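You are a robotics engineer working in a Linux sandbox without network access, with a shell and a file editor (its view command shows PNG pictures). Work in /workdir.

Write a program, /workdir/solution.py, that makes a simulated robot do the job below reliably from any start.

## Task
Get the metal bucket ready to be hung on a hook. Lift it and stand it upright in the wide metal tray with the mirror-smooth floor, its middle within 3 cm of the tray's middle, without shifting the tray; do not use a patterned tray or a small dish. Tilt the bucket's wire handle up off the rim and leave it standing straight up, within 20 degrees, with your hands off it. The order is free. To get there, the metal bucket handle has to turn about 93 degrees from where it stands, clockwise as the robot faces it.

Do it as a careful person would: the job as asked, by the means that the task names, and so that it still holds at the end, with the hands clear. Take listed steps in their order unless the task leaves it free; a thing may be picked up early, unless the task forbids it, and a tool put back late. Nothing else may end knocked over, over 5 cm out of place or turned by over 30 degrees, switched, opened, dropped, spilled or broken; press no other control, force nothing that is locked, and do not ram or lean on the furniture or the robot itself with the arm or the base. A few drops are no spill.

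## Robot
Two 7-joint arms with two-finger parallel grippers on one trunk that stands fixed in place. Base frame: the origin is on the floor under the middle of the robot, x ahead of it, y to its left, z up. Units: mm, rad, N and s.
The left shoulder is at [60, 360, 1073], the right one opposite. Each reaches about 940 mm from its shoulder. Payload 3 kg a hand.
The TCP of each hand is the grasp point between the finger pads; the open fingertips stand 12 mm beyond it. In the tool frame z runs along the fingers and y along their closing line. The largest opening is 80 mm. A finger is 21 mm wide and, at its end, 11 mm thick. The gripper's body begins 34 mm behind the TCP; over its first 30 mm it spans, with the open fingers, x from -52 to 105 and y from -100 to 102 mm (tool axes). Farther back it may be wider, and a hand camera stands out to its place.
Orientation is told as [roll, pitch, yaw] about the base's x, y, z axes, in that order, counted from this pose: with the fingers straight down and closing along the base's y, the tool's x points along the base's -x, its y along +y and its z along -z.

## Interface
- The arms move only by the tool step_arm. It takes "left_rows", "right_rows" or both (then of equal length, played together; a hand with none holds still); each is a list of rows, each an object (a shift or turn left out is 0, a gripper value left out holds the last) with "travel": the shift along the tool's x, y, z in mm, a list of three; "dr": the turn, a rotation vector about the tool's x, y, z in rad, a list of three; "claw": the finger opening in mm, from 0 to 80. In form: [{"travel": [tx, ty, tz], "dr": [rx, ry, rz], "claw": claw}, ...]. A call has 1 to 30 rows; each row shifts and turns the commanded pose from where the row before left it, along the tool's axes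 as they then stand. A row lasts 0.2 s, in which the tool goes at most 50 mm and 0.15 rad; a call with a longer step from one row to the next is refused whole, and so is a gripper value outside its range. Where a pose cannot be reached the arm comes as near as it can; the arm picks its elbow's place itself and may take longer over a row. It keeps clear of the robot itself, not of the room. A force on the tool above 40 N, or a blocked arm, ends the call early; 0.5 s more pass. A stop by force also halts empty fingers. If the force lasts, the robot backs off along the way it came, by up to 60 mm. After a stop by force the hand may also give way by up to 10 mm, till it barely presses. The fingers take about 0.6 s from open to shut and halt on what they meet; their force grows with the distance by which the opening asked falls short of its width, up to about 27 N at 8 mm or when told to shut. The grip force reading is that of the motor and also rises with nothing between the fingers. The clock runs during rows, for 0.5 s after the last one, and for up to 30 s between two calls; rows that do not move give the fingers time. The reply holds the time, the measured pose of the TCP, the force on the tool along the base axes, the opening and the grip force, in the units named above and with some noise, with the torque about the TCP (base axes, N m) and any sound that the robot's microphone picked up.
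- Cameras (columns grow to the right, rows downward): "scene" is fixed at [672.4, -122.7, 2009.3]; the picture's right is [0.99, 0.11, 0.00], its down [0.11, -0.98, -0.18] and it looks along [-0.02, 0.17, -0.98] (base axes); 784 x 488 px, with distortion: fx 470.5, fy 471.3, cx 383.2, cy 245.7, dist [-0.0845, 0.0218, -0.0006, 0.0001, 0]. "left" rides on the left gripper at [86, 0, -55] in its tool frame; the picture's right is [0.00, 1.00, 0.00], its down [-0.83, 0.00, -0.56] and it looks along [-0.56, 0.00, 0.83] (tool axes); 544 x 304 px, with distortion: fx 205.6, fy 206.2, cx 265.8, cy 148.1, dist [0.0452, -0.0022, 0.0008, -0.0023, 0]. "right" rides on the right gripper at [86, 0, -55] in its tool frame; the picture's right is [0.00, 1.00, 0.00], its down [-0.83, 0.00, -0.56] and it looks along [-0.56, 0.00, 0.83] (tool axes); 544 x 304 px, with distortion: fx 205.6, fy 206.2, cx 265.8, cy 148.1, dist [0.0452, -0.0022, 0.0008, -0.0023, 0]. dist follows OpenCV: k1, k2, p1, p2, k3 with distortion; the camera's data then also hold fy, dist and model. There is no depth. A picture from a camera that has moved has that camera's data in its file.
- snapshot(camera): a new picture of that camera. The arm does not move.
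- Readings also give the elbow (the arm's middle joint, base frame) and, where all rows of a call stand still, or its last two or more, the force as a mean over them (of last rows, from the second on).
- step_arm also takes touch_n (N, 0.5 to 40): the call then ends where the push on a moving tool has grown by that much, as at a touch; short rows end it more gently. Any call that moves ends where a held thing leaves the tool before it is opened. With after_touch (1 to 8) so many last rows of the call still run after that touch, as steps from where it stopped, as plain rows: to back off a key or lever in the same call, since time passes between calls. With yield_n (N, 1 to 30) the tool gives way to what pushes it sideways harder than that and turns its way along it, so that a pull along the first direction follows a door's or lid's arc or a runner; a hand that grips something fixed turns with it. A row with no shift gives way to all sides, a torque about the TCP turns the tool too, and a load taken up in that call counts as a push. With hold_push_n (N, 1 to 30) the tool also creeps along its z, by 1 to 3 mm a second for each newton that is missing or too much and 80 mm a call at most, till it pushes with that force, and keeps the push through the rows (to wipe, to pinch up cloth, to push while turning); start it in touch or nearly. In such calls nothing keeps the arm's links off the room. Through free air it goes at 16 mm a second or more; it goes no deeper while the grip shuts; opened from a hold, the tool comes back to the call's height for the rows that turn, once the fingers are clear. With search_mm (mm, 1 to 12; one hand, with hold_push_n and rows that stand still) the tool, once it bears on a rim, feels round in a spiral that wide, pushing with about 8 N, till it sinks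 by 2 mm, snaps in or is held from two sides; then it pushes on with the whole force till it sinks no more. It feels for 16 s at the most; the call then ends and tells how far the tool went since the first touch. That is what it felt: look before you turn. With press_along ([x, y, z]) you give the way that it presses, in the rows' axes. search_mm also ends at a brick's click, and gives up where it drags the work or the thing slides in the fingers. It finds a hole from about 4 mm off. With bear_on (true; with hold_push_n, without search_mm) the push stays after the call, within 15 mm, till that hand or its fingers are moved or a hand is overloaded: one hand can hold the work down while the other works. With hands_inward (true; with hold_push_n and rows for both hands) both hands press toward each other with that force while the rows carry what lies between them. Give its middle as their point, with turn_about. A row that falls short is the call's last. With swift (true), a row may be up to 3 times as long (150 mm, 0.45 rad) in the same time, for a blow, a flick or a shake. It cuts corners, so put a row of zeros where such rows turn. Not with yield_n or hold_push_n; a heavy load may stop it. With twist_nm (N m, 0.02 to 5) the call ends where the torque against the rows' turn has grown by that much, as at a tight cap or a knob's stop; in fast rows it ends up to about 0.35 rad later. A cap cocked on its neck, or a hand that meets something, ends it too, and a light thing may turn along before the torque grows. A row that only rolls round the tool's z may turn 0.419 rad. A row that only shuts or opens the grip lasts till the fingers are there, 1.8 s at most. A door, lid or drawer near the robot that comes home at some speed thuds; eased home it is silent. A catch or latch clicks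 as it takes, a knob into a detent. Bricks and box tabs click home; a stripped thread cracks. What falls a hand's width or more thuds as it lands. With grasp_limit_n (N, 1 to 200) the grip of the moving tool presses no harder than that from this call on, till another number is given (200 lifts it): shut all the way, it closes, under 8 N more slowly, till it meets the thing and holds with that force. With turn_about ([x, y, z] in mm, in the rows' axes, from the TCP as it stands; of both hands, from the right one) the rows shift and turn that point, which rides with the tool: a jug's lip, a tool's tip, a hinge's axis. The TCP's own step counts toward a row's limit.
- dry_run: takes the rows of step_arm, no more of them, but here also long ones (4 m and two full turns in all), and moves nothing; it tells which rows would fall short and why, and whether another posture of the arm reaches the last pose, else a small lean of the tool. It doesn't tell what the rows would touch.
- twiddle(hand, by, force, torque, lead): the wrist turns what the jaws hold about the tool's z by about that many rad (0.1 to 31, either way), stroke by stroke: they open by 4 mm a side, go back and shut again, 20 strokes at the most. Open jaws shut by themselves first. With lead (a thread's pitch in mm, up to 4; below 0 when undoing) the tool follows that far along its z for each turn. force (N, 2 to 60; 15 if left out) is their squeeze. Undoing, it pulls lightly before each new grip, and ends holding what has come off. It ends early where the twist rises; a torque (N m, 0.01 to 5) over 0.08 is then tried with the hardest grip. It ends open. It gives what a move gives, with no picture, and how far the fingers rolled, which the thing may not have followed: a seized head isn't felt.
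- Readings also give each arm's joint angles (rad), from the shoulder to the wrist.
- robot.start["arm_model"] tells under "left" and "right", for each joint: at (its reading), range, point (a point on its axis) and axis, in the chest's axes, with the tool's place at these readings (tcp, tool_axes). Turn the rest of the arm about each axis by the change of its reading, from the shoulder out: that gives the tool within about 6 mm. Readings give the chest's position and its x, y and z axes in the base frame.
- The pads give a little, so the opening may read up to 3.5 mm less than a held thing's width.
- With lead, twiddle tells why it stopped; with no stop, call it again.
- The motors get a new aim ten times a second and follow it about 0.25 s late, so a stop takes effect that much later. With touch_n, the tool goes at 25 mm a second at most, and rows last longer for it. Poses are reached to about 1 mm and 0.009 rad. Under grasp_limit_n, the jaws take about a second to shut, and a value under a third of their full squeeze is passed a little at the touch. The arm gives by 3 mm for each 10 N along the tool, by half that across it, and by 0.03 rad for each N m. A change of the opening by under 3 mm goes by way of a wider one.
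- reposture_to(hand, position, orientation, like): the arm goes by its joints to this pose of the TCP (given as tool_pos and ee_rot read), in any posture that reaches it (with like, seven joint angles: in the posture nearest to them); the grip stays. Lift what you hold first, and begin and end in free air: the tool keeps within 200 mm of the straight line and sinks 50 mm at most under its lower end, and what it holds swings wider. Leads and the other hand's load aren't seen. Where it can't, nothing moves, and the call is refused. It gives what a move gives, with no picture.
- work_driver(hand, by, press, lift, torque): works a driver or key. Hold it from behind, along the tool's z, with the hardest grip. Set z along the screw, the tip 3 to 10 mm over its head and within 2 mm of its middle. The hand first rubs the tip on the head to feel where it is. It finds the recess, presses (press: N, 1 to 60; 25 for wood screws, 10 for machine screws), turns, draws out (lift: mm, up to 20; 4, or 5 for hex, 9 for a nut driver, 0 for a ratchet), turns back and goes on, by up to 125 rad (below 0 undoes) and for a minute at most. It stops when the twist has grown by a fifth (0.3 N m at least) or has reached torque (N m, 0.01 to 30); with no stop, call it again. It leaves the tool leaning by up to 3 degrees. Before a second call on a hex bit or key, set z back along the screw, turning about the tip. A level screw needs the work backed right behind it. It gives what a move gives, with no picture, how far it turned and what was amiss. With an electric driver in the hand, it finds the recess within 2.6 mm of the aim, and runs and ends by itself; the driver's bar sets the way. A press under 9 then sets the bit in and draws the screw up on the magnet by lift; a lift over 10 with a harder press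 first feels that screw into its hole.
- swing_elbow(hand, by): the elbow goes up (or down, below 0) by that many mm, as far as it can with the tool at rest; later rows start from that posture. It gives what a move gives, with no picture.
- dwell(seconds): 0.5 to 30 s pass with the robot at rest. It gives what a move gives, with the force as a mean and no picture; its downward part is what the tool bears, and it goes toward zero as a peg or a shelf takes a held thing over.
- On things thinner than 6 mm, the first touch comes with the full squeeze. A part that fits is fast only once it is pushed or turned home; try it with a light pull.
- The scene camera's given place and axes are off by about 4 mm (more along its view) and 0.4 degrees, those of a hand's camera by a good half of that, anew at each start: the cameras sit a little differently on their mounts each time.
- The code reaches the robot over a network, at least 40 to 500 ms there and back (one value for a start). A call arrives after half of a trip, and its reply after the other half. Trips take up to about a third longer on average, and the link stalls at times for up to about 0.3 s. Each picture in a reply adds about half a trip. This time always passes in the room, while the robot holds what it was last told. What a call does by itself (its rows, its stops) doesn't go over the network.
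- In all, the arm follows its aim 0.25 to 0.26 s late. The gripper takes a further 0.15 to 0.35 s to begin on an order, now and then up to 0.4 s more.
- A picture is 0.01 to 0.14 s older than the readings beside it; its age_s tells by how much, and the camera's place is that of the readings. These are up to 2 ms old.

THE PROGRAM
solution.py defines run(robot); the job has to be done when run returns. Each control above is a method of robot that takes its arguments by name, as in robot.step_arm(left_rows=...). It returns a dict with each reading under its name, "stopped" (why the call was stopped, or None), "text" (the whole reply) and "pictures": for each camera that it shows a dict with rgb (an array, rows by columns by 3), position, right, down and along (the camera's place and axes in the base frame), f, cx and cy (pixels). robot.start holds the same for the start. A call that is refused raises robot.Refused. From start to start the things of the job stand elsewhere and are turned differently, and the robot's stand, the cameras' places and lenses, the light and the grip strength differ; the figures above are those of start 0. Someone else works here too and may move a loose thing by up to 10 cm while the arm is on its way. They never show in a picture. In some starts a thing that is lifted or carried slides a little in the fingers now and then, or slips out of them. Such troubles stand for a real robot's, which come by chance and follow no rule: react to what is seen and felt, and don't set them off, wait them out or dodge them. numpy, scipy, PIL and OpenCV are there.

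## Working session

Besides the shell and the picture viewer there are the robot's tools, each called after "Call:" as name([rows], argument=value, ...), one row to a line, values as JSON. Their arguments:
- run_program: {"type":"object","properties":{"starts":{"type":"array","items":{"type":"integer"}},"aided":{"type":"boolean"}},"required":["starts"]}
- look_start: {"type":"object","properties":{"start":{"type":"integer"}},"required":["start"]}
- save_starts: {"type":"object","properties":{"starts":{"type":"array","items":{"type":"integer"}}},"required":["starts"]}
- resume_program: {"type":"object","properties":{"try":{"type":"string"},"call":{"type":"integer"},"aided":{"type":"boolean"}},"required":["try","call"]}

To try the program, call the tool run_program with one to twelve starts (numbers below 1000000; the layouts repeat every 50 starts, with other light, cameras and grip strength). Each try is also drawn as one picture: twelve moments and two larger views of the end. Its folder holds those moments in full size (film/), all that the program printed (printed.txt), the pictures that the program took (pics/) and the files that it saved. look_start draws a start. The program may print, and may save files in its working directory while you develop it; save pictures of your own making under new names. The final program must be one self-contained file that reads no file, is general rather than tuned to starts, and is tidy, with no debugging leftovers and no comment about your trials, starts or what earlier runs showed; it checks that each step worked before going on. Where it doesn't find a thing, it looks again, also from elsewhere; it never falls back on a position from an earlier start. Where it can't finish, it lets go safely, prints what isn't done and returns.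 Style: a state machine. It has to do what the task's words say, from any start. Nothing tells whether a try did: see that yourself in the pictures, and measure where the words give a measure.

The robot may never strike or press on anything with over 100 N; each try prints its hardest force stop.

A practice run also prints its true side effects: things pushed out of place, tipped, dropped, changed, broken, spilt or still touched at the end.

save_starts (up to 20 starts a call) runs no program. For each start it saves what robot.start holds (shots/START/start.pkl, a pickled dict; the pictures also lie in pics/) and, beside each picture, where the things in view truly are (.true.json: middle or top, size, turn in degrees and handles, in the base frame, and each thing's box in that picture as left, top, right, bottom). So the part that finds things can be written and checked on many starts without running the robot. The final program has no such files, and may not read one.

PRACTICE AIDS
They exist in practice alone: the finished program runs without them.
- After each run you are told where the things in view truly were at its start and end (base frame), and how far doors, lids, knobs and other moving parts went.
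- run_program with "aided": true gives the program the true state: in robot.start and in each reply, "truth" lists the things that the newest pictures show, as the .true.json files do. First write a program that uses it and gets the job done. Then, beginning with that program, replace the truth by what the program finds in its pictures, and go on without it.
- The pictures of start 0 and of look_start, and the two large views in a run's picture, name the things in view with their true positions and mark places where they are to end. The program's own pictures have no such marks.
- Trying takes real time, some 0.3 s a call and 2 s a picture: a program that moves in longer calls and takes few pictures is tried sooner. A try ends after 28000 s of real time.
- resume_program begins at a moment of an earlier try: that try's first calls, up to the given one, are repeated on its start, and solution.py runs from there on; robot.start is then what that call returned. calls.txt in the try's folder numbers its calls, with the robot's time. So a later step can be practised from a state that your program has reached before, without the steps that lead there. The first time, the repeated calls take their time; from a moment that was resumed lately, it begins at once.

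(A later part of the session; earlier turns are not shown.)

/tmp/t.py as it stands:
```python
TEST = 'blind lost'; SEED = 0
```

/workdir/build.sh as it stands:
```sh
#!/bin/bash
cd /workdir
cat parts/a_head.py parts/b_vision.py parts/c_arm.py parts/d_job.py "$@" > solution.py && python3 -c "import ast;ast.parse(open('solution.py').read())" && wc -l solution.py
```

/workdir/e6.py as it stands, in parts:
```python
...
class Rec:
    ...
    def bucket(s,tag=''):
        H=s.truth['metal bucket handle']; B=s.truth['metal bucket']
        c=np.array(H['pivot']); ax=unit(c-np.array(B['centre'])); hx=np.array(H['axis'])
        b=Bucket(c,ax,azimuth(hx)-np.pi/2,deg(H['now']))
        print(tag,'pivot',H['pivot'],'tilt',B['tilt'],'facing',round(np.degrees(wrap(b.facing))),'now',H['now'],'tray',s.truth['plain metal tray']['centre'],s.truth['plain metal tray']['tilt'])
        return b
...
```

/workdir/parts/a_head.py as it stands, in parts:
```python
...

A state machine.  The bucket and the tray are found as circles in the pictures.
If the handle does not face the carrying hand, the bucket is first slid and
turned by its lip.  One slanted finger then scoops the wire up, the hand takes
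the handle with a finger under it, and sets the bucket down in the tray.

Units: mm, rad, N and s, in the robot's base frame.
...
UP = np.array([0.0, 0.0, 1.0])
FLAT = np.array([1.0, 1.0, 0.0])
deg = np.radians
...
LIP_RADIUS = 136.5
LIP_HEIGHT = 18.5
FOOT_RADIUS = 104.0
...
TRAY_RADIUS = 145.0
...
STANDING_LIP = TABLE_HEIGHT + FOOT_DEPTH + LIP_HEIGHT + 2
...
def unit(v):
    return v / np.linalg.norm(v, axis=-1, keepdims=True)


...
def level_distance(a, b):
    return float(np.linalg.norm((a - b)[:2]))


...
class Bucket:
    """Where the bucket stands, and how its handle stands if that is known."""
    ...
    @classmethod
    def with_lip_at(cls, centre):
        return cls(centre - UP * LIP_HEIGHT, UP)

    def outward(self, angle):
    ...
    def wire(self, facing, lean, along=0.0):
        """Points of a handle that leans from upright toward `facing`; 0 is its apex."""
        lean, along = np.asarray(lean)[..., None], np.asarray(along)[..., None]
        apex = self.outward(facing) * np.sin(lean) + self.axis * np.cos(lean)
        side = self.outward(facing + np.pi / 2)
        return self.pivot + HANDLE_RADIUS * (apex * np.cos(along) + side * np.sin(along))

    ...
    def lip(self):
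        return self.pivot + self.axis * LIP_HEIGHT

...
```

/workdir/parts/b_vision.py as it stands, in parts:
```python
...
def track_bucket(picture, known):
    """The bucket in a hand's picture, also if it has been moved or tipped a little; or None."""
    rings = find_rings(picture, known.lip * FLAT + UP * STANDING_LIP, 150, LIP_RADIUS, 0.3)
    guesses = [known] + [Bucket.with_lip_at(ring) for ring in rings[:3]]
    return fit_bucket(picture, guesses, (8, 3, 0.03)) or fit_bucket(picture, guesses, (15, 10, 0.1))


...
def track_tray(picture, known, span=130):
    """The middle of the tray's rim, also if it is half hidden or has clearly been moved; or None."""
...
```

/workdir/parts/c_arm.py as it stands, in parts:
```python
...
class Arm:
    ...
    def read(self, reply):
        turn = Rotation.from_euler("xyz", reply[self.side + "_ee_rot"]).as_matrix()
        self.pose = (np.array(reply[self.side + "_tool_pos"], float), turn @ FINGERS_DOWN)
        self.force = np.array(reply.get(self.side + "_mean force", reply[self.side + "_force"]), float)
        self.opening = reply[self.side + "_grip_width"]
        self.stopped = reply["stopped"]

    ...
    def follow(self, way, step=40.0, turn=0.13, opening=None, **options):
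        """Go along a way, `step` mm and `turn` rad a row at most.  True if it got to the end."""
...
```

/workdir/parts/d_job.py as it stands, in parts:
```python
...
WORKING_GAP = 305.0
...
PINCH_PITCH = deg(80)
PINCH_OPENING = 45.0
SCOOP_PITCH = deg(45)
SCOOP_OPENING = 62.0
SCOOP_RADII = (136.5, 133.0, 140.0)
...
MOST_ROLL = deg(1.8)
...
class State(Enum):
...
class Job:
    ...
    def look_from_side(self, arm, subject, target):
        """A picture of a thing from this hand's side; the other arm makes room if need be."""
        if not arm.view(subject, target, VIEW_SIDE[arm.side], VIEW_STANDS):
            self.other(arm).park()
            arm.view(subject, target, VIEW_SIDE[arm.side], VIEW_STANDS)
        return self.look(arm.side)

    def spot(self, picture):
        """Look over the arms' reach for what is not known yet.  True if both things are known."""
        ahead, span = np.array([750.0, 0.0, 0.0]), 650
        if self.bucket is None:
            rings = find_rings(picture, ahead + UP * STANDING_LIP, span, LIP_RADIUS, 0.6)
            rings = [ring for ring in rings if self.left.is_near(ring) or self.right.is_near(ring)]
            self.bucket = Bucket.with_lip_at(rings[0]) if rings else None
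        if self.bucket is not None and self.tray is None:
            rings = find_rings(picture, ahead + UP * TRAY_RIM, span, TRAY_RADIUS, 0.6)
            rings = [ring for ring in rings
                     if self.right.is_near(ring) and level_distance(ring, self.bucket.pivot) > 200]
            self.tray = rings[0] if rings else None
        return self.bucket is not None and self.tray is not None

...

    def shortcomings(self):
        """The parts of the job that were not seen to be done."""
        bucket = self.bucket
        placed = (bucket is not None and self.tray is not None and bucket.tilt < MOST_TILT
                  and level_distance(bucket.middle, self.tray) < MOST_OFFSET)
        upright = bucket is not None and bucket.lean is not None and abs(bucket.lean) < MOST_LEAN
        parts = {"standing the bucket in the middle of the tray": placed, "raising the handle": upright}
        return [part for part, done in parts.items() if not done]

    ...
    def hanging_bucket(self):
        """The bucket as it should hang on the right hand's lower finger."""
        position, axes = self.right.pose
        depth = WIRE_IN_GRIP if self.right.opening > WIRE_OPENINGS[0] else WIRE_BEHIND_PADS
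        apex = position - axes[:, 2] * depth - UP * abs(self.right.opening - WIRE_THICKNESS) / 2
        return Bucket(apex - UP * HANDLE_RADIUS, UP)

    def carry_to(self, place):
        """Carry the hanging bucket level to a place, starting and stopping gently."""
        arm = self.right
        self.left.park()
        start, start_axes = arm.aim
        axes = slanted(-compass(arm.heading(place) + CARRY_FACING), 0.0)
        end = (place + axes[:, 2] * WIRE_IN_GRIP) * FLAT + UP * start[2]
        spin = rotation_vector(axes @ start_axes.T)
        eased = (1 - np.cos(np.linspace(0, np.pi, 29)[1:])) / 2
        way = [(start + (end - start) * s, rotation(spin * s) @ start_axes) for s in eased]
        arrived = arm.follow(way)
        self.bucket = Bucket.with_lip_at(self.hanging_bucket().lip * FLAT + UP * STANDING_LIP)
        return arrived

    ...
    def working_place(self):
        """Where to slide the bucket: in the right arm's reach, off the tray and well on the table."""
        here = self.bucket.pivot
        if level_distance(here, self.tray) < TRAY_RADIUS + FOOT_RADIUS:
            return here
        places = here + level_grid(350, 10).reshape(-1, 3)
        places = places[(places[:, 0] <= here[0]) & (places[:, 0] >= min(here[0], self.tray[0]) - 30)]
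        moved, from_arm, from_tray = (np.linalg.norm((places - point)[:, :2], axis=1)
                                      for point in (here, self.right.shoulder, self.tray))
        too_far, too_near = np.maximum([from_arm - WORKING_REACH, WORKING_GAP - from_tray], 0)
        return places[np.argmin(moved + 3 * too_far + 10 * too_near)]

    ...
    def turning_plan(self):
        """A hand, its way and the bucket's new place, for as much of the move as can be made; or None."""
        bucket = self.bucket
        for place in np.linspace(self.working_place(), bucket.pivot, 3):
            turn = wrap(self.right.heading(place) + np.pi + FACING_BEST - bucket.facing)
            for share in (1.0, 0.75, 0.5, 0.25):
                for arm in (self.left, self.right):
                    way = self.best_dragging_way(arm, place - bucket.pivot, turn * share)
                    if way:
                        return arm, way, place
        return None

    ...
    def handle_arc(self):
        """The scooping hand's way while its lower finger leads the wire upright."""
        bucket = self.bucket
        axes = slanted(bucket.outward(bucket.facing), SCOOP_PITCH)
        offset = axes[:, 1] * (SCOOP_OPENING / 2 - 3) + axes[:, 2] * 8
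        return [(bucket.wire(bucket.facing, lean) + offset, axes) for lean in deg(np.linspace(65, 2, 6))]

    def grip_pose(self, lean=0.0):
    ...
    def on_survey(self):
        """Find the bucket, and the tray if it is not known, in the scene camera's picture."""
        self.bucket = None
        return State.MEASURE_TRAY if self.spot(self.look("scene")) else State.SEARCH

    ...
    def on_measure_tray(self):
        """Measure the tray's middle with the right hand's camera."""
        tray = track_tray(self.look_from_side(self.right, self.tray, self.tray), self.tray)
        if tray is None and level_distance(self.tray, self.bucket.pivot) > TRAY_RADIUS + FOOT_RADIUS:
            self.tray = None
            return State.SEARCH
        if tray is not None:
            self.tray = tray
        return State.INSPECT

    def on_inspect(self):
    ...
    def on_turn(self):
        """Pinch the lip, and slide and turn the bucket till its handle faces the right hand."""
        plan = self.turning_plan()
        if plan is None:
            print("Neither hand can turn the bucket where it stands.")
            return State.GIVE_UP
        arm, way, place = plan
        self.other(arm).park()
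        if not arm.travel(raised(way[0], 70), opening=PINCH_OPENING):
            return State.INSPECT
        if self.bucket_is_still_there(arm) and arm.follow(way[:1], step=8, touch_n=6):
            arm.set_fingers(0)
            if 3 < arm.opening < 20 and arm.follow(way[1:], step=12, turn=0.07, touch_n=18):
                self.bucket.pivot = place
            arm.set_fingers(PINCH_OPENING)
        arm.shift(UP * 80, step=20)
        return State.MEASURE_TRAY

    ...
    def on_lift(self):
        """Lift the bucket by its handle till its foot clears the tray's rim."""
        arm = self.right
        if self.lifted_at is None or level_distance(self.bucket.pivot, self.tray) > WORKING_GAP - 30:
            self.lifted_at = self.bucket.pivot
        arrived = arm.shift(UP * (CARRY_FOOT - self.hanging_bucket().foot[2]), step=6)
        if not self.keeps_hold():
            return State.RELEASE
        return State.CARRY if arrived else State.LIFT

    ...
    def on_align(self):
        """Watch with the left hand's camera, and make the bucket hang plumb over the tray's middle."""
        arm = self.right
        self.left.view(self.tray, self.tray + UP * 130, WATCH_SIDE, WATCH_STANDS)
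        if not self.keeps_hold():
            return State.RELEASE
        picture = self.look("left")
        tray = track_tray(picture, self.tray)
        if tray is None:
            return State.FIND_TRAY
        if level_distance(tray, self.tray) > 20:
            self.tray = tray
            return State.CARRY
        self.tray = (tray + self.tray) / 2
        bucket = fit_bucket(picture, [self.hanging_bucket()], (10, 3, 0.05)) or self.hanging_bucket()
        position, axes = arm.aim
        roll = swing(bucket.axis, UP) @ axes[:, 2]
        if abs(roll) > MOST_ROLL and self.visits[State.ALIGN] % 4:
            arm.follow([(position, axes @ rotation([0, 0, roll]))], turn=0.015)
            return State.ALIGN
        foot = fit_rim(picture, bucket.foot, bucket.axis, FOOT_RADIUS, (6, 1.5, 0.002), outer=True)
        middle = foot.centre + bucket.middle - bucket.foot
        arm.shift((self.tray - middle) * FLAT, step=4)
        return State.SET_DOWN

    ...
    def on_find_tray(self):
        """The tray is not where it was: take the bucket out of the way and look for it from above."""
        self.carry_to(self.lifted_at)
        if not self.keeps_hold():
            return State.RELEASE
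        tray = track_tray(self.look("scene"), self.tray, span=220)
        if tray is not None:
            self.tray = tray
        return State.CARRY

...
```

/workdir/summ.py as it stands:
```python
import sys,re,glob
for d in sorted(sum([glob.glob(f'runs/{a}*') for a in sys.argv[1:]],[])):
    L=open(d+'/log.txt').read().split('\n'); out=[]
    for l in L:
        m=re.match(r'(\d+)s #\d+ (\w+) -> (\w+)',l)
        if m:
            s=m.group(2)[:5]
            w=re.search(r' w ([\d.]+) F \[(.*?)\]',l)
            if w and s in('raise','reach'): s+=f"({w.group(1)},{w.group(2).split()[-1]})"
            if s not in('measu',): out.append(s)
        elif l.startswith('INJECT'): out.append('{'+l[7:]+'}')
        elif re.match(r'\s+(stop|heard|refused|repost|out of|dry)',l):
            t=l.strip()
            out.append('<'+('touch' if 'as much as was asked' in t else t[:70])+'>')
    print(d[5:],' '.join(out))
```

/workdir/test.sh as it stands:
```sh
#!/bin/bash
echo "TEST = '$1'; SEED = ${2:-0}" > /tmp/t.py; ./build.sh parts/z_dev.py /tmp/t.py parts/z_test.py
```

```bash
cd /workdir && python3 - <<'E'
def sub(path, a, b):
    s=open(path).read(); assert s.count(a)==1,(path,a,s.count(a)); open(path,'w').write(s.replace(a,b))
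H,V,A,J='parts/a_head.py','parts/b_vision.py','parts/c_arm.py','parts/d_job.py'
sub(H,'''A state machine.  The bucket and the tray are found as circles in the pictures.
If the handle does not face the carrying hand, the bucket is first slid and
turned by its lip.  One slanted finger then scoops the wire up, the hand takes
the handle with a finger under it, and sets the bucket down in the tray.
''','''The bucket and the tray are found as circles in the pictures.  If the handle
does not face the carrying hand, the bucket is first slid and turned by its
lip.  One slanted finger then scoops the wire up, the hand takes the handle
with a finger under it, and sets the bucket down in the tray.

The job is a state machine in which INSPECT checks the work and picks the next step:

    SURVEY -> MEASURE_TRAY -> INSPECT -> FINISH
    INSPECT -> TURN -> MEASURE_TRAY
    INSPECT -> RAISE or REACH -> LIFT -> CARRY -> ALIGN -> SET_DOWN -> RELEASE -> MEASURE_TRAY

SEARCH and FIND_TRAY look again for what is lost; GIVE_UP follows a state that keeps failing.
''')
sub(H,'''    def with_lip_at(cls, centre):
        return cls(centre - UP * LIP_HEIGHT, UP)
''','''    def standing_at(cls, place):
        """A bucket upright on the table, right under or over this point."""
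        return cls(place * FLAT + UP * (STANDING_LIP - LIP_HEIGHT), UP)
''')
sub(V,'Bucket.with_lip_at(ring)','Bucket.standing_at(ring)')
sub(J,'Bucket.with_lip_at(rings[0])','Bucket.standing_at(rings[0])')
sub(J,'Bucket.with_lip_at(self.hanging_bucket().lip * FLAT + UP * STANDING_LIP)','Bucket.standing_at(self.hanging_bucket().pivot)')
sub(J,'''"""A hand, its way and the bucket's new place, for as much of the move as can be made; or None."""''','''"""A hand and its way for as much of the slide and turn as can be made, or None."""''')
sub(J,'return arm, way, place','return arm, way')
sub(J,'arm, way, place = plan','arm, way = plan')
sub(J,'''            if 3 < arm.opening < 20 and arm.follow(way[1:], step=12, turn=0.07, touch_n=18):
                self.bucket.pivot = place
''','''            if LIP_OPENINGS[0] < arm.opening < LIP_OPENINGS[1]:
                arm.follow(way[1:], step=12, turn=0.07, touch_n=18)
                position, axes = arm.pose
                self.bucket = Bucket.standing_at(position + unit(axes[:, 1] * FLAT) * LIP_RADIUS)
''')
sub(J,'PINCH_OPENING = 45.0\n','PINCH_OPENING = 45.0\nLIP_OPENINGS = (3.0, 20.0)\n')
sub(J,'''        """Find the bucket, and the tray if it is not known, in the scene camera's picture."""
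        self.bucket = None
''','''        """Find the bucket and the tray in the scene camera's picture."""
''')
sub(J,'''        return [(bucket.wire(bucket.facing, lean) + offset, axes) for lean in deg(np.linspace(65, 2, 6))]
''','''        leans = deg(np.linspace(65, 2, 6))
        return [(bucket.wire(bucket.facing, lean) + offset, axes) for lean in leans]
''')
sub(J,'''        if abs(roll) > MOST_ROLL and self.visits[State.ALIGN] % 4:
''','''        may_roll = self.visits[State.ALIGN] % 4 > 0  # three times in a row at most
        if abs(roll) > MOST_ROLL and may_roll:
''')
sub(J,'''        """Measure the tray's middle with the right hand's camera."""
        tray = track_tray(self.look_from_side(self.right, self.tray, self.tray), self.tray)
        if tray is None and level_distance(self.tray, self.bucket.pivot) > TRAY_RADIUS + FOOT_RADIUS:
            self.tray = None
            return State.SEARCH
        if tray is not None:
            self.tray = tray
        return State.INSPECT
''','''        """Measure the tray's middle with the right hand's camera, unless the bucket hides it."""
        tray = track_tray(self.look_from_side(self.right, self.tray, self.tray), self.tray)
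        if tray is not None or not self.bucket_covers_tray():
            self.tray = tray
        return State.SEARCH if self.tray is None else State.INSPECT
''')
sub(J,'''        if level_distance(here, self.tray) < TRAY_RADIUS + FOOT_RADIUS:
            return here
''','''        if self.bucket_covers_tray():
            return here
''')
sub(J,'''    def shortcomings(self):''','''    def bucket_covers_tray(self):
        return level_distance(self.bucket.pivot, self.tray) < TRAY_RADIUS + FOOT_RADIUS

    def shortcomings(self):''')
sub(J,'''        if self.lifted_at is None or level_distance(self.bucket.pivot, self.tray) > WORKING_GAP - 30:''','''        if self.lifted_at is None or not self.bucket_covers_tray():''')
sub(J,'''"""The tray is not where it was: take the bucket out of the way and look for it from above."""''','''"""Take the bucket out of the way and look for the tray from above; ALIGN then checks it."""''')
E
grep -n "with_lip_at" parts/*.py; awk 'length>105 {print FILENAME":"FNR": "length}' parts/[a-d]*.py; ./build.sh parts/z_dev.py
```

```text
1064 solution.py
```

Call:
run_program(starts=[79,80,82,83,84,86,87,88,89,102,107,112])

```text
start 79: the program ran to its end; ended at 146 s after 75 calls; force stops 0; side effects: none; picture: runs/038_start79/film.png
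truly, at the start (base frame, mm): metal bucket middle [706.0, 57.0, 880.0], turned 143.0 degrees; plain metal tray middle [720.0, -300.0, 765.0], turned -90.0 degrees; metal bucket handle middle [762.0, 131.0, 985.0], turned to 93.0 degrees (shut 93.0, open -93.0)
truly, at the end (base frame, mm): metal bucket middle [721.0, -301.0, 885.0], turned -38.0 degrees; plain metal tray middle [720.0, -300.0, 765.0], turned -90.0 degrees; metal bucket handle middle [721.0, -301.0, 1088.0], turned to 0.1 degrees (shut 93.0, open -93.0)
truly, parts that move: metal bucket handle turns from 93 (shut) to -93 (open) degrees: 93 at the start, -0.1 to 93 on the way, 0.1 at the end

start 80: the program ran to its end; ended at 132 s after 68 calls; force stops 0; side effects: none; picture: runs/038_start80/film.png
truly, at the start (base frame, mm): metal bucket middle [831.0, 267.0, 884.0], turned -86.0 degrees; plain metal tray middle [653.0, -239.0, 765.0], turned 178.0 degrees; metal bucket handle middle [738.0, 260.0, 988.0], turned to 93.0 degrees (shut 93.0, open -93.0)
truly, at the end (base frame, mm): metal bucket middle [655.0, -238.0, 885.0], turned -31.0 degrees; plain metal tray middle [653.0, -239.0, 765.0], turned 178.0 degrees; metal bucket handle middle [655.0, -238.0, 1088.0], turned to -0.1 degrees (shut 93.0, open -93.0)
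truly, parts that move: metal bucket handle turns from 93 (shut) to -93 (open) degrees: 93 at the start, -0.4 to 93 on the way, -0.1 at the end

start 82: the program ran to its end; ended at 157 s after 73 calls; force stops 0; side effects: none; picture: runs/038_start82/film.png
truly, at the start (base frame, mm): metal bucket middle [679.0, 270.0, 880.0], turned -121.0 degrees; plain metal tray middle [720.0, -250.0, 765.0], turned -90.0 degrees; metal bucket handle middle [600.0, 318.0, 985.0], turned to 93.0 degrees (shut 93.0, open -93.0)
truly, at the end (base frame, mm): metal bucket middle [720.0, -251.0, 885.0], turned -37.0 degrees; plain metal tray middle [720.0, -250.0, 765.0], turned -90.0 degrees; metal bucket handle middle [720.0, -251.0, 1088.0], turned to -0.2 degrees (shut 93.0, open -93.0)
truly, parts that move: metal bucket handle turns from 93 (shut) to -93 (open) degrees: 93 at the start, -0.3 to 93 on the way, -0.2 at the end; green case lid turns from 0 (shut) to 115 (open) degrees: -0 at the start, -0 to -0 on the way, -0 at the end

start 83: the program ran to its end; ended at 125 s after 69 calls; force stops 0; side effects: none; picture: runs/038_start83/film.png
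truly, at the start (base frame, mm): metal bucket middle [710.0, 303.0, 880.0], turned -1.0 degrees; plain metal tray middle [720.0, -250.0, 765.0], turned -90.0 degrees; metal bucket handle middle [708.0, 210.0, 985.0], turned to 93.0 degrees (shut 93.0, open -93.0)
truly, at the end (base frame, mm): metal bucket middle [719.0, -250.0, 885.0], turned -33.0 degrees; plain metal tray middle [720.0, -250.0, 765.0], turned -90.0 degrees; metal bucket handle middle [719.0, -249.0, 1088.0], turned to -0.1 degrees (shut 93.0, open -93.0)
truly, parts that move: metal bucket handle turns from 93 (shut) to -93 (open) degrees: 93 at the start, -0.2 to 93 on the way, -0.1 at the end

start 84: the program ran to its end; ended at 170 s after 86 calls; force stops 0; side effects: none; picture: runs/038_start84/film.png
truly, at the start (base frame, mm): metal bucket middle [762.0, 323.0, 884.0], turned 70.0 degrees; plain metal tray middle [670.0, -250.0, 765.0], turned -90.0 degrees; metal bucket handle middle [847.0, 292.0, 990.0], turned to 93.0 degrees (shut 93.0, open -93.0)
truly, at the end (base frame, mm): metal bucket middle [668.0, -251.0, 885.0], turned -26.0 degrees; plain metal tray middle [670.0, -250.0, 765.0], turned -90.0 degrees; metal bucket handle middle [669.0, -251.0, 1088.0], turned to -0.3 degrees (shut 93.0, open -93.0)
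truly, parts that move: metal bucket handle turns from 93 (shut) to -93 (open) degrees: 93 at the start, -2.1 to 93 on the way, -0.3 at the end; green case lid turns from 0 (shut) to 115 (open) degrees: -0 at the start, -0 to -0 on the way, -0 at the end

start 86: the program ran to its end; ended at 123 s after 67 calls; force stops 0; side effects: none; picture: runs/038_start86/film.png
truly, at the start (base frame, mm): metal bucket middle [702.0, 313.0, 880.0], turned -16.0 degrees; plain metal tray middle [738.0, -246.0, 765.0], turned 173.0 degrees; metal bucket handle middle [676.0, 224.0, 985.0], turned to 93.0 degrees (shut 93.0, open -93.0)
truly, at the end (base frame, mm): metal bucket middle [738.0, -243.0, 885.0], turned -36.0 degrees; plain metal tray middle [738.0, -246.0, 765.0], turned 173.0 degrees; metal bucket handle middle [737.0, -244.0, 1088.0], turned to 0.6 degrees (shut 93.0, open -93.0)
truly, parts that move: metal bucket handle turns from 93 (shut) to -93 (open) degrees: 93 at the start, 0.3 to 93 on the way, 0.6 at the end

start 87: the program ran to its end; ended at 131 s after 72 calls; force stops 0; side effects: none; picture: runs/038_start87/film.png
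truly, at the start (base frame, mm): metal bucket middle [799.0, 252.0, 883.0], turned 11.0 degrees; plain metal tray middle [739.0, -288.0, 765.0], turned -5.0 degrees; metal bucket handle middle [814.0, 161.0, 989.0], turned to 93.0 degrees (shut 93.0, open -93.0)
truly, at the end (base frame, mm): metal bucket middle [741.0, -284.0, 885.0], turned -40.0 degrees; plain metal tray middle [739.0, -288.0, 765.0], turned -5.0 degrees; metal bucket handle middle [741.0, -284.0, 1088.0], turned to 0.4 degrees (shut 93.0, open -93.0)
truly, parts that move: metal bucket handle turns from 93 (shut) to -93 (open) degrees: 93 at the start, -0.1 to 93 on the way, 0.4 at the end

start 88: the program ran to its end; ended at 163 s after 92 calls; force stops 0; side effects: none; picture: runs/038_start88/film.png
truly, at the start (base frame, mm): metal bucket middle [749.0, 263.0, 883.0], turned 133.0 degrees; plain metal tray middle [670.0, -200.0, 765.0], turned -90.0 degrees; metal bucket handle middle [813.0, 327.0, 991.0], turned to 93.0 degrees (shut 93.0, open -93.0)
truly, at the end (base frame, mm): metal bucket middle [670.0, -200.0, 885.0], turned -28.0 degrees; plain metal tray middle [670.0, -200.0, 765.0], turned -90.0 degrees; metal bucket handle middle [669.0, -200.0, 1088.0], turned to 0.3 degrees (shut 93.0, open -93.0)
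truly, parts that move: metal bucket handle turns from 93 (shut) to -93 (open) degrees: 93 at the start, -0.4 to 93 on the way, 0.3 at the end

start 89: the program ran to its end; ended at 125 s after 72 calls; force stops 0; side effects: none; picture: runs/038_start89/film.png
truly, at the start (base frame, mm): metal bucket middle [758.0, 43.0, 884.0], turned -72.0 degrees; plain metal tray middle [670.0, -300.0, 765.0], turned -90.0 degrees; metal bucket handle middle [666.0, 15.0, 986.0], turned to 93.0 degrees (shut 93.0, open -93.0)
truly, at the end (base frame, mm): metal bucket middle [669.0, -302.0, 885.0], turned -38.0 degrees; plain metal tray middle [670.0, -300.0, 765.0], turned -90.0 degrees; metal bucket handle middle [670.0, -301.0, 1088.0], turned to -0.8 degrees (shut 93.0, open -93.0)
truly, parts that move: metal bucket handle turns from 93 (shut) to -93 (open) degrees: 93 at the start, -0.8 to 93 on the way, -0.8 at the end

start 102: the program ran to its end; ended at 202 s after 90 calls; force stops 0; side effects: none; picture: runs/038_start102/film.png
truly, at the start (base frame, mm): metal bucket middle [740.0, 327.0, 882.0], turned 146.0 degrees; plain metal tray middle [720.0, -250.0, 765.0], turned -90.0 degrees; metal bucket handle middle [789.0, 404.0, 988.0], turned to 93.0 degrees (shut 93.0, open -93.0)
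truly, at the end (base frame, mm): metal bucket middle [714.0, -247.0, 885.0], turned -22.0 degrees; plain metal tray middle [720.0, -250.0, 765.0], turned -90.0 degrees; metal bucket handle middle [714.0, -247.0, 1088.0], turned to 0.4 degrees (shut 93.0, open -93.0)
truly, parts that move: metal bucket handle turns from 93 (shut) to -93 (open) degrees: 93 at the start, 0.4 to 93 on the way, 0.4 at the end

start 107: the program ran to its end; ended at 138 s after 68 calls; force stops 0; side effects: none; picture: runs/038_start107/film.png
truly, at the start (base frame, mm): metal bucket middle [793.0, 379.0, 883.0], turned 30.0 degrees; plain metal tray middle [771.0, -202.0, 765.0], turned -92.0 degrees; metal bucket handle middle [835.0, 298.0, 990.0], turned to 93.0 degrees (shut 93.0, open -93.0)
truly, at the end (base frame, mm): metal bucket middle [766.0, -204.0, 885.0], turned -35.0 degrees; plain metal tray middle [771.0, -202.0, 765.0], turned -92.0 degrees; metal bucket handle middle [766.0, -204.0, 1088.0], turned to 0.3 degrees (shut 93.0, open -93.0)
truly, parts that move: metal bucket handle turns from 93 (shut) to -93 (open) degrees: 93 at the start, 0 to 93 on the way, 0.3 at the end

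start 112: the program ran to its end; ended at 160 s after 73 calls; force stops 0; side effects: none; picture: runs/038_start112/film.png
truly, at the start (base frame, mm): metal bucket middle [822.0, 142.0, 883.0], turned -161.0 degrees; plain metal tray middle [801.0, -289.0, 765.0], turned 92.0 degrees; metal bucket handle middle [789.0, 229.0, 987.0], turned to 93.0 degrees (shut 93.0, open -93.0)
truly, at the end (base frame, mm): metal bucket middle [802.0, -289.0, 885.0], turned -37.0 degrees; plain metal tray middle [801.0, -289.0, 765.0], turned 92.0 degrees; metal bucket handle middle [802.0, -289.0, 1088.0], turned to 0.4 degrees (shut 93.0, open -93.0)
truly, parts that move: metal bucket handle turns from 93 (shut) to -93 (open) degrees: 93 at the start, -0.1 to 93 on the way, 0.4 at the end
```

```bash
cd /workdir && python3 summ.py 038 | cut -c1-400; for s in 84 88 102; do echo == $s; grep -v "fit r" runs/038_start$s/log.txt | cut -c1-200 | sed -n '3,$p' | grep -v measure_tray | uniq; done
```

```text
038_start102 surve inspe <touch> turn inspe turn inspe raise(5.3,-0.9) lift carry align <touch> set_d relea inspe finis
038_start107 surve inspe turn inspe raise(5.1,-2.4) lift carry align <touch> set_d relea inspe finis
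038_start112 surve inspe turn inspe raise(5.1,-2.1) lift carry align align <touch> set_d relea inspe finis
038_start79 surve inspe turn inspe raise(4.9,-2.2) lift carry align align <touch> set_d relea inspe finis
038_start80 surve inspe turn inspe raise(5.5,-4.7) lift carry align <touch> set_d relea inspe finis
038_start82 surve inspe turn inspe raise(5.2,-3.2) lift carry align align <touch> set_d relea inspe finis
038_start83 surve inspe turn inspe raise(4.7,-4.6) lift carry align <touch> set_d relea inspe finis
038_start84 surve inspe <touch> turn inspe turn inspe raise(5.3,-6.3) lift carry align <touch> set_d relea inspe finis
038_start86 surve inspe turn inspe raise(5.1,-2.2) lift carry align <touch> set_d relea inspe finis
038_start87 surve inspe turn inspe raise(4.7,-2.3) lift carry align align <touch> set_d relea inspe finis
038_start88 surve inspe <touch> turn inspe turn inspe raise(5.1,-4.) lift carry align align <touch> set_d relea inspe finis
038_start89 surve inspe turn inspe raise(5.1,-4.6) lift carry align align <touch> set_d relea inspe finis
== 84
12s #10 inspect -> TURN pivot [759.4 322.6 995.3] tilt 0.4 facing -20.8 lean 93.0 tray [ 668.4 -253.2]
   stop@18 stopped in row 20 (left hand): the force on the tool changed by as much as was asked; the commanded 
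   drag left False w 5.1 F [-1.1 -0.6 -0.1] from [ 667.1  221.9 1008.1] to [ 534.9  277.1 1008.1]
40s #20 turn -> MEASURE_TRAY pivot [651.2 197.4 992. ] tilt 0.0 tray [ 668.4 -253.2]
50s #29 inspect -> TURN pivot [642.4 206.7 991.3] tilt 0.2 facing -18.9 lean 93.0 tray [ 668.8 -252.6]
   drag left True w 8.5 F [ 0.2 -1.2 -2.6] from [ 514.2  253.4 1005.3] to [ 670.5  340.3 1005.3]
79s #39 turn -> MEASURE_TRAY pivot [642.4 206.8 992. ] tilt 0.0 tray [ 668.8 -252.6]
91s #48 inspect -> RAISE pivot [637.6 209.9 991.4] tilt 0.7 facing -113.8 lean 93.0 tray [ 668.2 -252.8]
115s #58 raise -> LIFT pivot [637.  210.6 991.3] tilt 0.7 facing -113.8 lean 93.0 tray [ 668.2 -252.8] w 5.3 F [ 0.1 -0.1 -6.3] tcp [ 642.1  222.9 1143.9] q [ 0.6  0.5  0.1  1.5  2.3  0.6 -0.9]
119s #60 lift -> CARRY pivot [637.  210.6 991.3] tilt 0.7 facing -113.8 lean 93.0 tray [ 668.2 -252.8] w 5.3 F [-0.2 -0.1 -9.6] tcp [ 641.8  222.9 1187.6] q [ 0.6  0.5  0.2  1.4  2.3  0.5 -0.8]
127s #62 carry -> ALIGN pivot [ 667.1 -251.3  992. ] tilt 0.0 tray [ 668.2 -252.8] w 5.0 F [-0.  -0.  -9.9] tcp [ 673.6 -242.4 1185.1] q [ 0.1 -0.  -0.2  2.2  1.9  1.1 -0.7]
134s #67 align -> SET_DOWN pivot [ 667.1 -251.3  992. ] tilt 0.0 tray [ 667.4 -251.6] w 5.0 F [-0.6  0.4 -9.9] tcp [ 673.4 -244.  1185.2] q [ 0.1 -0.  -0.2  2.2  1.9  1.1 -0.7]
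   stop@69 stopped in row 12 (right hand): the force on the tool changed by as much as was asked; the commanded
139s #69 set_down -> RELEASE pivot [ 667.1 -251.3  992. ] tilt 0.0 tray [ 667.4 -251.6] w 5.0 F [ 0.3  0.5 -4.2] tcp [ 673.8 -243.4 1140. ] q [ 0.1  0.  -0.2  2.2  2.   1.2 -0.8]
151s #73 release -> MEASURE_TRAY pivot [ 667.1 -251.3  992. ] tilt 0.0 tray [ 667.4 -251.6]
161s #82 inspect -> FINISH pivot [ 667.5 -251.9  995.7] tilt 0.7 facing -117.0 lean 2.0 tray [ 667.9 -253.3]
170s #86 finish -> None pivot [ 667.5 -251.9  995.7] tilt 0.7 facing -117.0 lean 2.0 tray [ 667.9 -253.3]
== 88
9s #10 inspect -> TURN pivot [747.6 263.1 993.9] tilt 1.2 facing 49.7 lean 93.0 tray [ 671.6 -204.2]
   stop@18 stopped in row 17 (left hand): the force on the tool changed by as much as was asked; the commanded 
   drag left False w 4.3 F [-0.7 -0.7 -0.2] from [ 650.8  166.6 1005.4] to [ 709.8  313.1 1005.4]
34s #20 turn -> MEASURE_TRAY pivot [668.5 179.  992. ] tilt 0.0 tray [ 671.6 -204.2]
42s #29 inspect -> TURN pivot [669.6 184.2 990.9] tilt 0.9 facing 41.0 lean 93.0 tray [ 671.6 -203.8]
   drag left True w 8.4 F [1.1 1.8 1.7] from [ 564.9   96.4 1002.5] to [ 703.4  316.6 1002.5]
75s #40 turn -> MEASURE_TRAY pivot [671.  185.1 992. ] tilt 0.0 tray [ 671.6 -203.8]
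86s #49 inspect -> RAISE pivot [683.6 186.2 991.6] tilt 0.7 facing -106.6 lean 93.0 tray [ 672.  -203.5]
110s #59 raise -> LIFT pivot [682.2 185.8 991.2] tilt 0.7 facing -106.6 lean 93.0 tray [ 672.  -203.5] w 5.1 F [ 0.1  0.2 -4. ] tcp [ 682.1  198.3 1141.2] q [ 0.5  0.6  0.2  1.4  2.1  0.7 -0.7]
113s #61 lift -> CARRY pivot [682.2 185.8 991.2] tilt 0.7 facing -106.6 lean 93.0 tray [ 672.  -203.5] w 5.1 F [  0.3  -0.1 -10. ] tcp [ 682.9  198.2 1187.7] q [ 0.5  0.6  0.2  1.4  2.   0.7 -0.6]
120s #63 carry -> ALIGN pivot [ 671.6 -201.   992. ] tilt 0.0 tray [ 672.  -203.5] w 4.6 F [ 0.1 -0.  -9.9] tcp [ 677.2 -191.4 1185.5] q [ 0.1  0.  -0.   2.1  1.9  1.1 -0.7]
126s #68 align -> ALIGN pivot [ 671.6 -201.   992. ] tilt 0.0 tray [ 671.4 -201.8] w 4.6 F [ -0.2   0.6 -10. ] tcp [ 676.5 -192.3 1185.3] q [ 0.1  0.  -0.   2.1  1.9  1.1 -0.6]
131s #73 align -> SET_DOWN pivot [ 671.6 -201.   992. ] tilt 0.0 tray [ 671.1 -201.1] w 4.6 F [  0.2  -0.5 -10.5] tcp [ 675.2 -186.9 1185.6] q [ 0.1  0.  -0.   2.1  1.9  1.1 -0.6]
   stop@75 stopped in row 11 (right hand): the force on the tool changed by as much as was asked; the commanded
136s #75 set_down -> RELEASE pivot [ 671.6 -201.   992. ] tilt 0.0 tray [ 671.1 -201.1] w 4.6 F [ 0.8 -0.7 -8.7] tcp [ 675.7 -186.  1141.8] q [ 0.1  0.1 -0.   2.2  2.   1.1 -0.7]
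147s #79 release -> MEASURE_TRAY pivot [ 671.6 -201.   992. ] tilt 0.0 tray [ 671.1 -201.1]
155s #88 inspect -> FINISH pivot [ 671.9 -199.4  994.1] tilt 0.4 facing -117.0 lean 0.0 tray [ 671.1 -201.1]
163s #92 finish -> None pivot [ 671.9 -199.4  994.1] tilt 0.4 facing -117.0 lean 0.0 tray [ 671.1 -201.1]
== 102
15s #10 inspect -> TURN pivot [738.8 329.8 992.4] tilt 0.8 facing 66.8 lean 93.0 tray [ 722.5 -249.1]
   stop@19 stopped in row 3 (left hand): the force on the tool changed by as much as was asked; the commanded p
   drag left False w 5.6 F [-0.1 -0.9 -5. ] from [ 709.   196.5 1005.1] to [ 712.6  285.7 1005.1]
51s #21 turn -> MEASURE_TRAY pivot [697.8 149.5 992. ] tilt 0.0 tray [ 722.5 -249.1]
63s #30 inspect -> TURN pivot [698.3 155.1 989.1] tilt 0.5 facing 11.5 lean 93.0 tray [ 722.5 -248.6]
   drag left True w 8.1 F [-0.1  1.2  1.3] from [ 570.1  108.4 1003.8] to [ 717.5  280.1 1003.8]
96s #41 turn -> MEASURE_TRAY pivot [700.  145.1 992. ] tilt 0.0 tray [ 722.5 -248.6]
110s #50 inspect -> RAISE pivot [709.9 149.  988.8] tilt 0.8 facing -110.5 lean 93.0 tray [ 722.4 -248.2]
137s #60 raise -> LIFT pivot [709.7 147.3 988.5] tilt 0.8 facing -110.5 lean 93.0 tray [ 722.4 -248.2] w 5.3 F [-0.3 -0.  -0.9] tcp [ 715.8  158.7 1135.4] q [ 0.7  0.6 -0.1  1.4  2.2  0.8 -0.7]
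142s #62 lift -> CARRY pivot [709.7 147.3 988.5] tilt 0.8 facing -110.5 lean 93.0 tray [ 722.4 -248.2] w 5.2 F [ 0.  -0.1 -9.7] tcp [ 716.2  158.4 1186.6] q [ 0.7  0.5 -0.1  1.4  2.1  0.7 -0.6]
150s #64 carry -> ALIGN pivot [ 723.1 -247.9  992. ] tilt 0.0 tray [ 722.4 -248.2] w 5.2 F [-0.1 -0.2 -9.7] tcp [ 729.4 -238.8 1187.8] q [ 0.3  0.1 -0.3  2.   1.9  1.1 -0.6]
159s #69 align -> SET_DOWN pivot [ 723.1 -247.9  992. ] tilt 0.0 tray [ 721.4 -248.3] w 5.2 F [  0.5  -0.9 -10.1] tcp [ 719.9 -235.1 1187.6] q [ 0.3  0.1 -0.3  2.   1.9  1.1 -0.6]
   stop@71 stopped in row 10 (right hand): the force on the tool changed by as much as was asked; the commanded
165s #71 set_down -> RELEASE pivot [ 723.1 -247.9  992. ] tilt 0.0 tray [ 721.4 -248.3] w 5.2 F [-0.2 -0.1 -8.1] tcp [ 721.1 -234.3 1143.7] q [ 0.3  0.2 -0.3  2.1  2.   1.1 -0.7]
180s #77 release -> MEASURE_TRAY pivot [ 723.1 -247.9  992. ] tilt 0.0 tray [ 721.4 -248.3]
191s #86 inspect -> FINISH pivot [ 716.8 -244.4  992.6] tilt 0.4 facing 69.0 lean 0.0 tray [ 721.9 -249.9]
202s #90 finish -> None pivot [ 716.8 -244.4  992.6] tilt 0.4 facing 69.0 lean 0.0 tray [ 721.9 -249.9]
```

```bash
cd /workdir && ./test.sh "tray bucket" 5
```

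```text
1118 solution.py
```

Call:
run_program(starts=[100,103,105,110,114,116,118,122,130,135], aided=true)

```text
start 100: the program ran to its end; ended at 206 s after 121 calls; force stops 0; side effects: none; picture: runs/039_start100/film.png
truly, at the start (base frame, mm): metal bucket middle [767.0, 167.0, 883.0], turned -152.0 degrees; plain metal tray middle [720.0, -200.0, 765.0], turned -90.0 degrees; metal bucket handle middle [720.0, 249.0, 987.0], turned to 93.0 degrees (shut 93.0, open -93.0)
truly, at the end (base frame, mm): metal bucket middle [728.0, -199.0, 885.0], turned -27.0 degrees; plain metal tray middle [720.0, -200.0, 765.0], turned -90.0 degrees; metal bucket handle middle [727.0, -200.0, 1088.0], turned to 0.9 degrees (shut 93.0, open -93.0)
truly, parts that move: metal bucket handle turns from 93 (shut) to -93 (open) degrees: 93 at the start, 0 to 93 on the way, 0.9 at the end

start 103: the program ran to its end; ended at 234 s after 118 calls; force stops 0; side effects: none; picture: runs/039_start103/film.png
truly, at the start (base frame, mm): metal bucket middle [775.0, 244.0, 883.0], turned 91.0 degrees; plain metal tray middle [679.0, -191.0, 765.0], turned -172.0 degrees; metal bucket handle middle [865.0, 245.0, 990.0], turned to 93.0 degrees (shut 93.0, open -93.0)
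truly, at the end (base frame, mm): metal bucket middle [678.0, -188.0, 885.0], turned -16.0 degrees; plain metal tray middle [679.0, -191.0, 765.0], turned -172.0 degrees; metal bucket handle middle [678.0, -188.0, 1088.0], turned to 0.2 degrees (shut 93.0, open -93.0)
truly, parts that move: metal bucket handle turns from 93 (shut) to -93 (open) degrees: 93 at the start, -0.1 to 93 on the way, 0.2 at the end

start 105: the program ran to its end; ended at 204 s after 123 calls; force stops 0; side effects: none; picture: runs/039_start105/film.png
truly, at the start (base frame, mm): metal bucket middle [756.0, 163.0, 884.0], turned 179.0 degrees; plain metal tray middle [662.0, -281.0, 765.0], turned 92.0 degrees; metal bucket handle middle [753.0, 255.0, 989.0], turned to 93.0 degrees (shut 93.0, open -93.0)
truly, at the end (base frame, mm): metal bucket middle [660.0, -281.0, 885.0], turned -40.0 degrees; plain metal tray middle [662.0, -281.0, 765.0], turned 92.0 degrees; metal bucket handle middle [660.0, -281.0, 1088.0], turned to 0.2 degrees (shut 93.0, open -93.0)
truly, parts that move: metal bucket handle turns from 93 (shut) to -93 (open) degrees: 93 at the start, 0.1 to 93 on the way, 0.2 at the end

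start 110: the program ran to its end; ended at 193 s after 117 calls; force stops 0; side effects: none; picture: runs/039_start110/film.png
truly, at the start (base frame, mm): metal bucket middle [691.0, 180.0, 880.0], turned 146.0 degrees; plain metal tray middle [800.0, -244.0, 765.0], turned 84.0 degrees; metal bucket handle middle [743.0, 257.0, 985.0], turned to 93.0 degrees (shut 93.0, open -93.0)
truly, at the end (base frame, mm): metal bucket middle [801.0, -238.0, 885.0], turned -33.0 degrees; plain metal tray middle [800.0, -244.0, 765.0], turned 84.0 degrees; metal bucket handle middle [800.0, -239.0, 1088.0], turned to 0.7 degrees (shut 93.0, open -93.0)
truly, parts that move: metal bucket handle turns from 93 (shut) to -93 (open) degrees: 93 at the start, -0.4 to 93 on the way, 0.7 at the end

start 114: the program ran to its end; ended at 176 s after 125 calls; force stops 0; side effects: none; picture: runs/039_start114/film.png
truly, at the start (base frame, mm): metal bucket middle [632.0, 244.0, 880.0], turned -52.0 degrees; plain metal tray middle [604.0, -213.0, 765.0], turned -1.0 degrees; metal bucket handle middle [559.0, 187.0, 985.0], turned to 93.0 degrees (shut 93.0, open -93.0)
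truly, at the end (base frame, mm): metal bucket middle [606.0, -211.0, 885.0], turned -29.0 degrees; plain metal tray middle [604.0, -213.0, 765.0], turned -1.0 degrees; metal bucket handle middle [606.0, -212.0, 1088.0], turned to 0.5 degrees (shut 93.0, open -93.0)
truly, parts that move: metal bucket handle turns from 93 (shut) to -93 (open) degrees: 93 at the start, -0.2 to 93 on the way, 0.5 at the end; green case lid turns from 0 (shut) to 115 (open) degrees: -0 at the start, -0 to -0 on the way, -0 at the end

start 116: the program ran to its end; ended at 277 s after 146 calls; force stops 0; side effects: none; picture: runs/039_start116/film.png
truly, at the start (base frame, mm): metal bucket middle [809.0, 8.0, 884.0], turned 177.0 degrees; plain metal tray middle [668.0, -281.0, 765.0], turned -90.0 degrees; metal bucket handle middle [813.0, 101.0, 989.0], turned to 93.0 degrees (shut 93.0, open -93.0)
truly, at the end (base frame, mm): metal bucket middle [665.0, -278.0, 885.0], turned -35.0 degrees; plain metal tray middle [668.0, -281.0, 765.0], turned -90.0 degrees; metal bucket handle middle [665.0, -279.0, 1088.0], turned to 0.4 degrees (shut 93.0, open -93.0)
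truly, parts that move: metal bucket handle turns from 93 (shut) to -93 (open) degrees: 93 at the start, -0.4 to 93 on the way, 0.4 at the end

start 118: the program ran to its end; ended at 199 s after 122 calls; force stops 0; side effects: none; picture: runs/039_start118/film.png
truly, at the start (base frame, mm): metal bucket middle [819.0, 293.0, 884.0], turned -166.0 degrees; plain metal tray middle [794.0, -222.0, 765.0], turned -90.0 degrees; metal bucket handle middle [795.0, 383.0, 989.0], turned to 93.0 degrees (shut 93.0, open -93.0)
truly, at the end (base frame, mm): metal bucket middle [787.0, -220.0, 885.0], turned -29.0 degrees; plain metal tray middle [794.0, -222.0, 765.0], turned -90.0 degrees; metal bucket handle middle [786.0, -220.0, 1088.0], turned to 0.3 degrees (shut 93.0, open -93.0)
truly, parts that move: metal bucket handle turns from 93 (shut) to -93 (open) degrees: 93 at the start, -0.2 to 93 on the way, 0.3 at the end; green case lid turns from 0 (shut) to 115 (open) degrees: -0 at the start, -0 to -0 on the way, -0 at the end

start 122: the program ran to its end; ended at 229 s after 115 calls; force stops 0; side effects: none; picture: runs/039_start122/film.png
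truly, at the start (base frame, mm): metal bucket middle [626.0, 190.0, 880.0], turned 159.0 degrees; plain metal tray middle [623.0, -280.0, 765.0], turned 5.0 degrees; metal bucket handle middle [659.0, 276.0, 985.0], turned to 93.0 degrees (shut 93.0, open -93.0)
truly, at the end (base frame, mm): metal bucket middle [619.0, -279.0, 885.0], turned -35.0 degrees; plain metal tray middle [623.0, -280.0, 765.0], turned 5.0 degrees; metal bucket handle middle [618.0, -280.0, 1088.0], turned to 0.2 degrees (shut 93.0, open -93.0)
truly, parts that move: metal bucket handle turns from 93 (shut) to -93 (open) degrees: 93 at the start, -0.1 to 93 on the way, 0.2 at the end; green case lid turns from 0 (shut) to 115 (open) degrees: -0 at the start, -0 to -0 on the way, -0 at the end

start 130: the program ran to its end; ended at 181 s after 115 calls; force stops 0; side effects: none; picture: runs/039_start130/film.png
truly, at the start (base frame, mm): metal bucket middle [831.0, 267.0, 884.0], turned -86.0 degrees; plain metal tray middle [653.0, -239.0, 765.0], turned 178.0 degrees; metal bucket handle middle [737.0, 260.0, 988.0], turned to 93.0 degrees (shut 93.0, open -93.0)
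truly, at the end (base frame, mm): metal bucket middle [653.0, -240.0, 885.0], turned -33.0 degrees; plain metal tray middle [653.0, -239.0, 765.0], turned 178.0 degrees; metal bucket handle middle [653.0, -240.0, 1088.0], turned to 0.1 degrees (shut 93.0, open -93.0)
truly, parts that move: metal bucket handle turns from 93 (shut) to -93 (open) degrees: 93 at the start, 0.1 to 93 on the way, 0.1 at the end

start 135: the program ran to its end; ended at 186 s after 115 calls; force stops 0; side effects: none; picture: runs/039_start135/film.png
truly, at the start (base frame, mm): metal bucket middle [682.0, 279.0, 880.0], turned 93.0 degrees; plain metal tray middle [799.0, -279.0, 765.0], turned 178.0 degrees; metal bucket handle middle [775.0, 283.0, 985.0], turned to 93.0 degrees (shut 93.0, open -93.0)
truly, at the end (base frame, mm): metal bucket middle [801.0, -279.0, 885.0], turned -37.0 degrees; plain metal tray middle [799.0, -279.0, 765.0], turned 178.0 degrees; metal bucket handle middle [800.0, -280.0, 1088.0], turned to 0.8 degrees (shut 93.0, open -93.0)
truly, parts that move: metal bucket handle turns from 93 (shut) to -93 (open) degrees: 93 at the start, 0.1 to 93 on the way, 0.8 at the end
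```

```bash
cd /workdir && ./build.sh && wc -l solution.py && grep -n -i -E "development|log\.txt|pickle|open\(|truth" solution.py; python3 -m py_compile solution.py && echo ok
```

```text
998 solution.py
998 solution.py
ok
```

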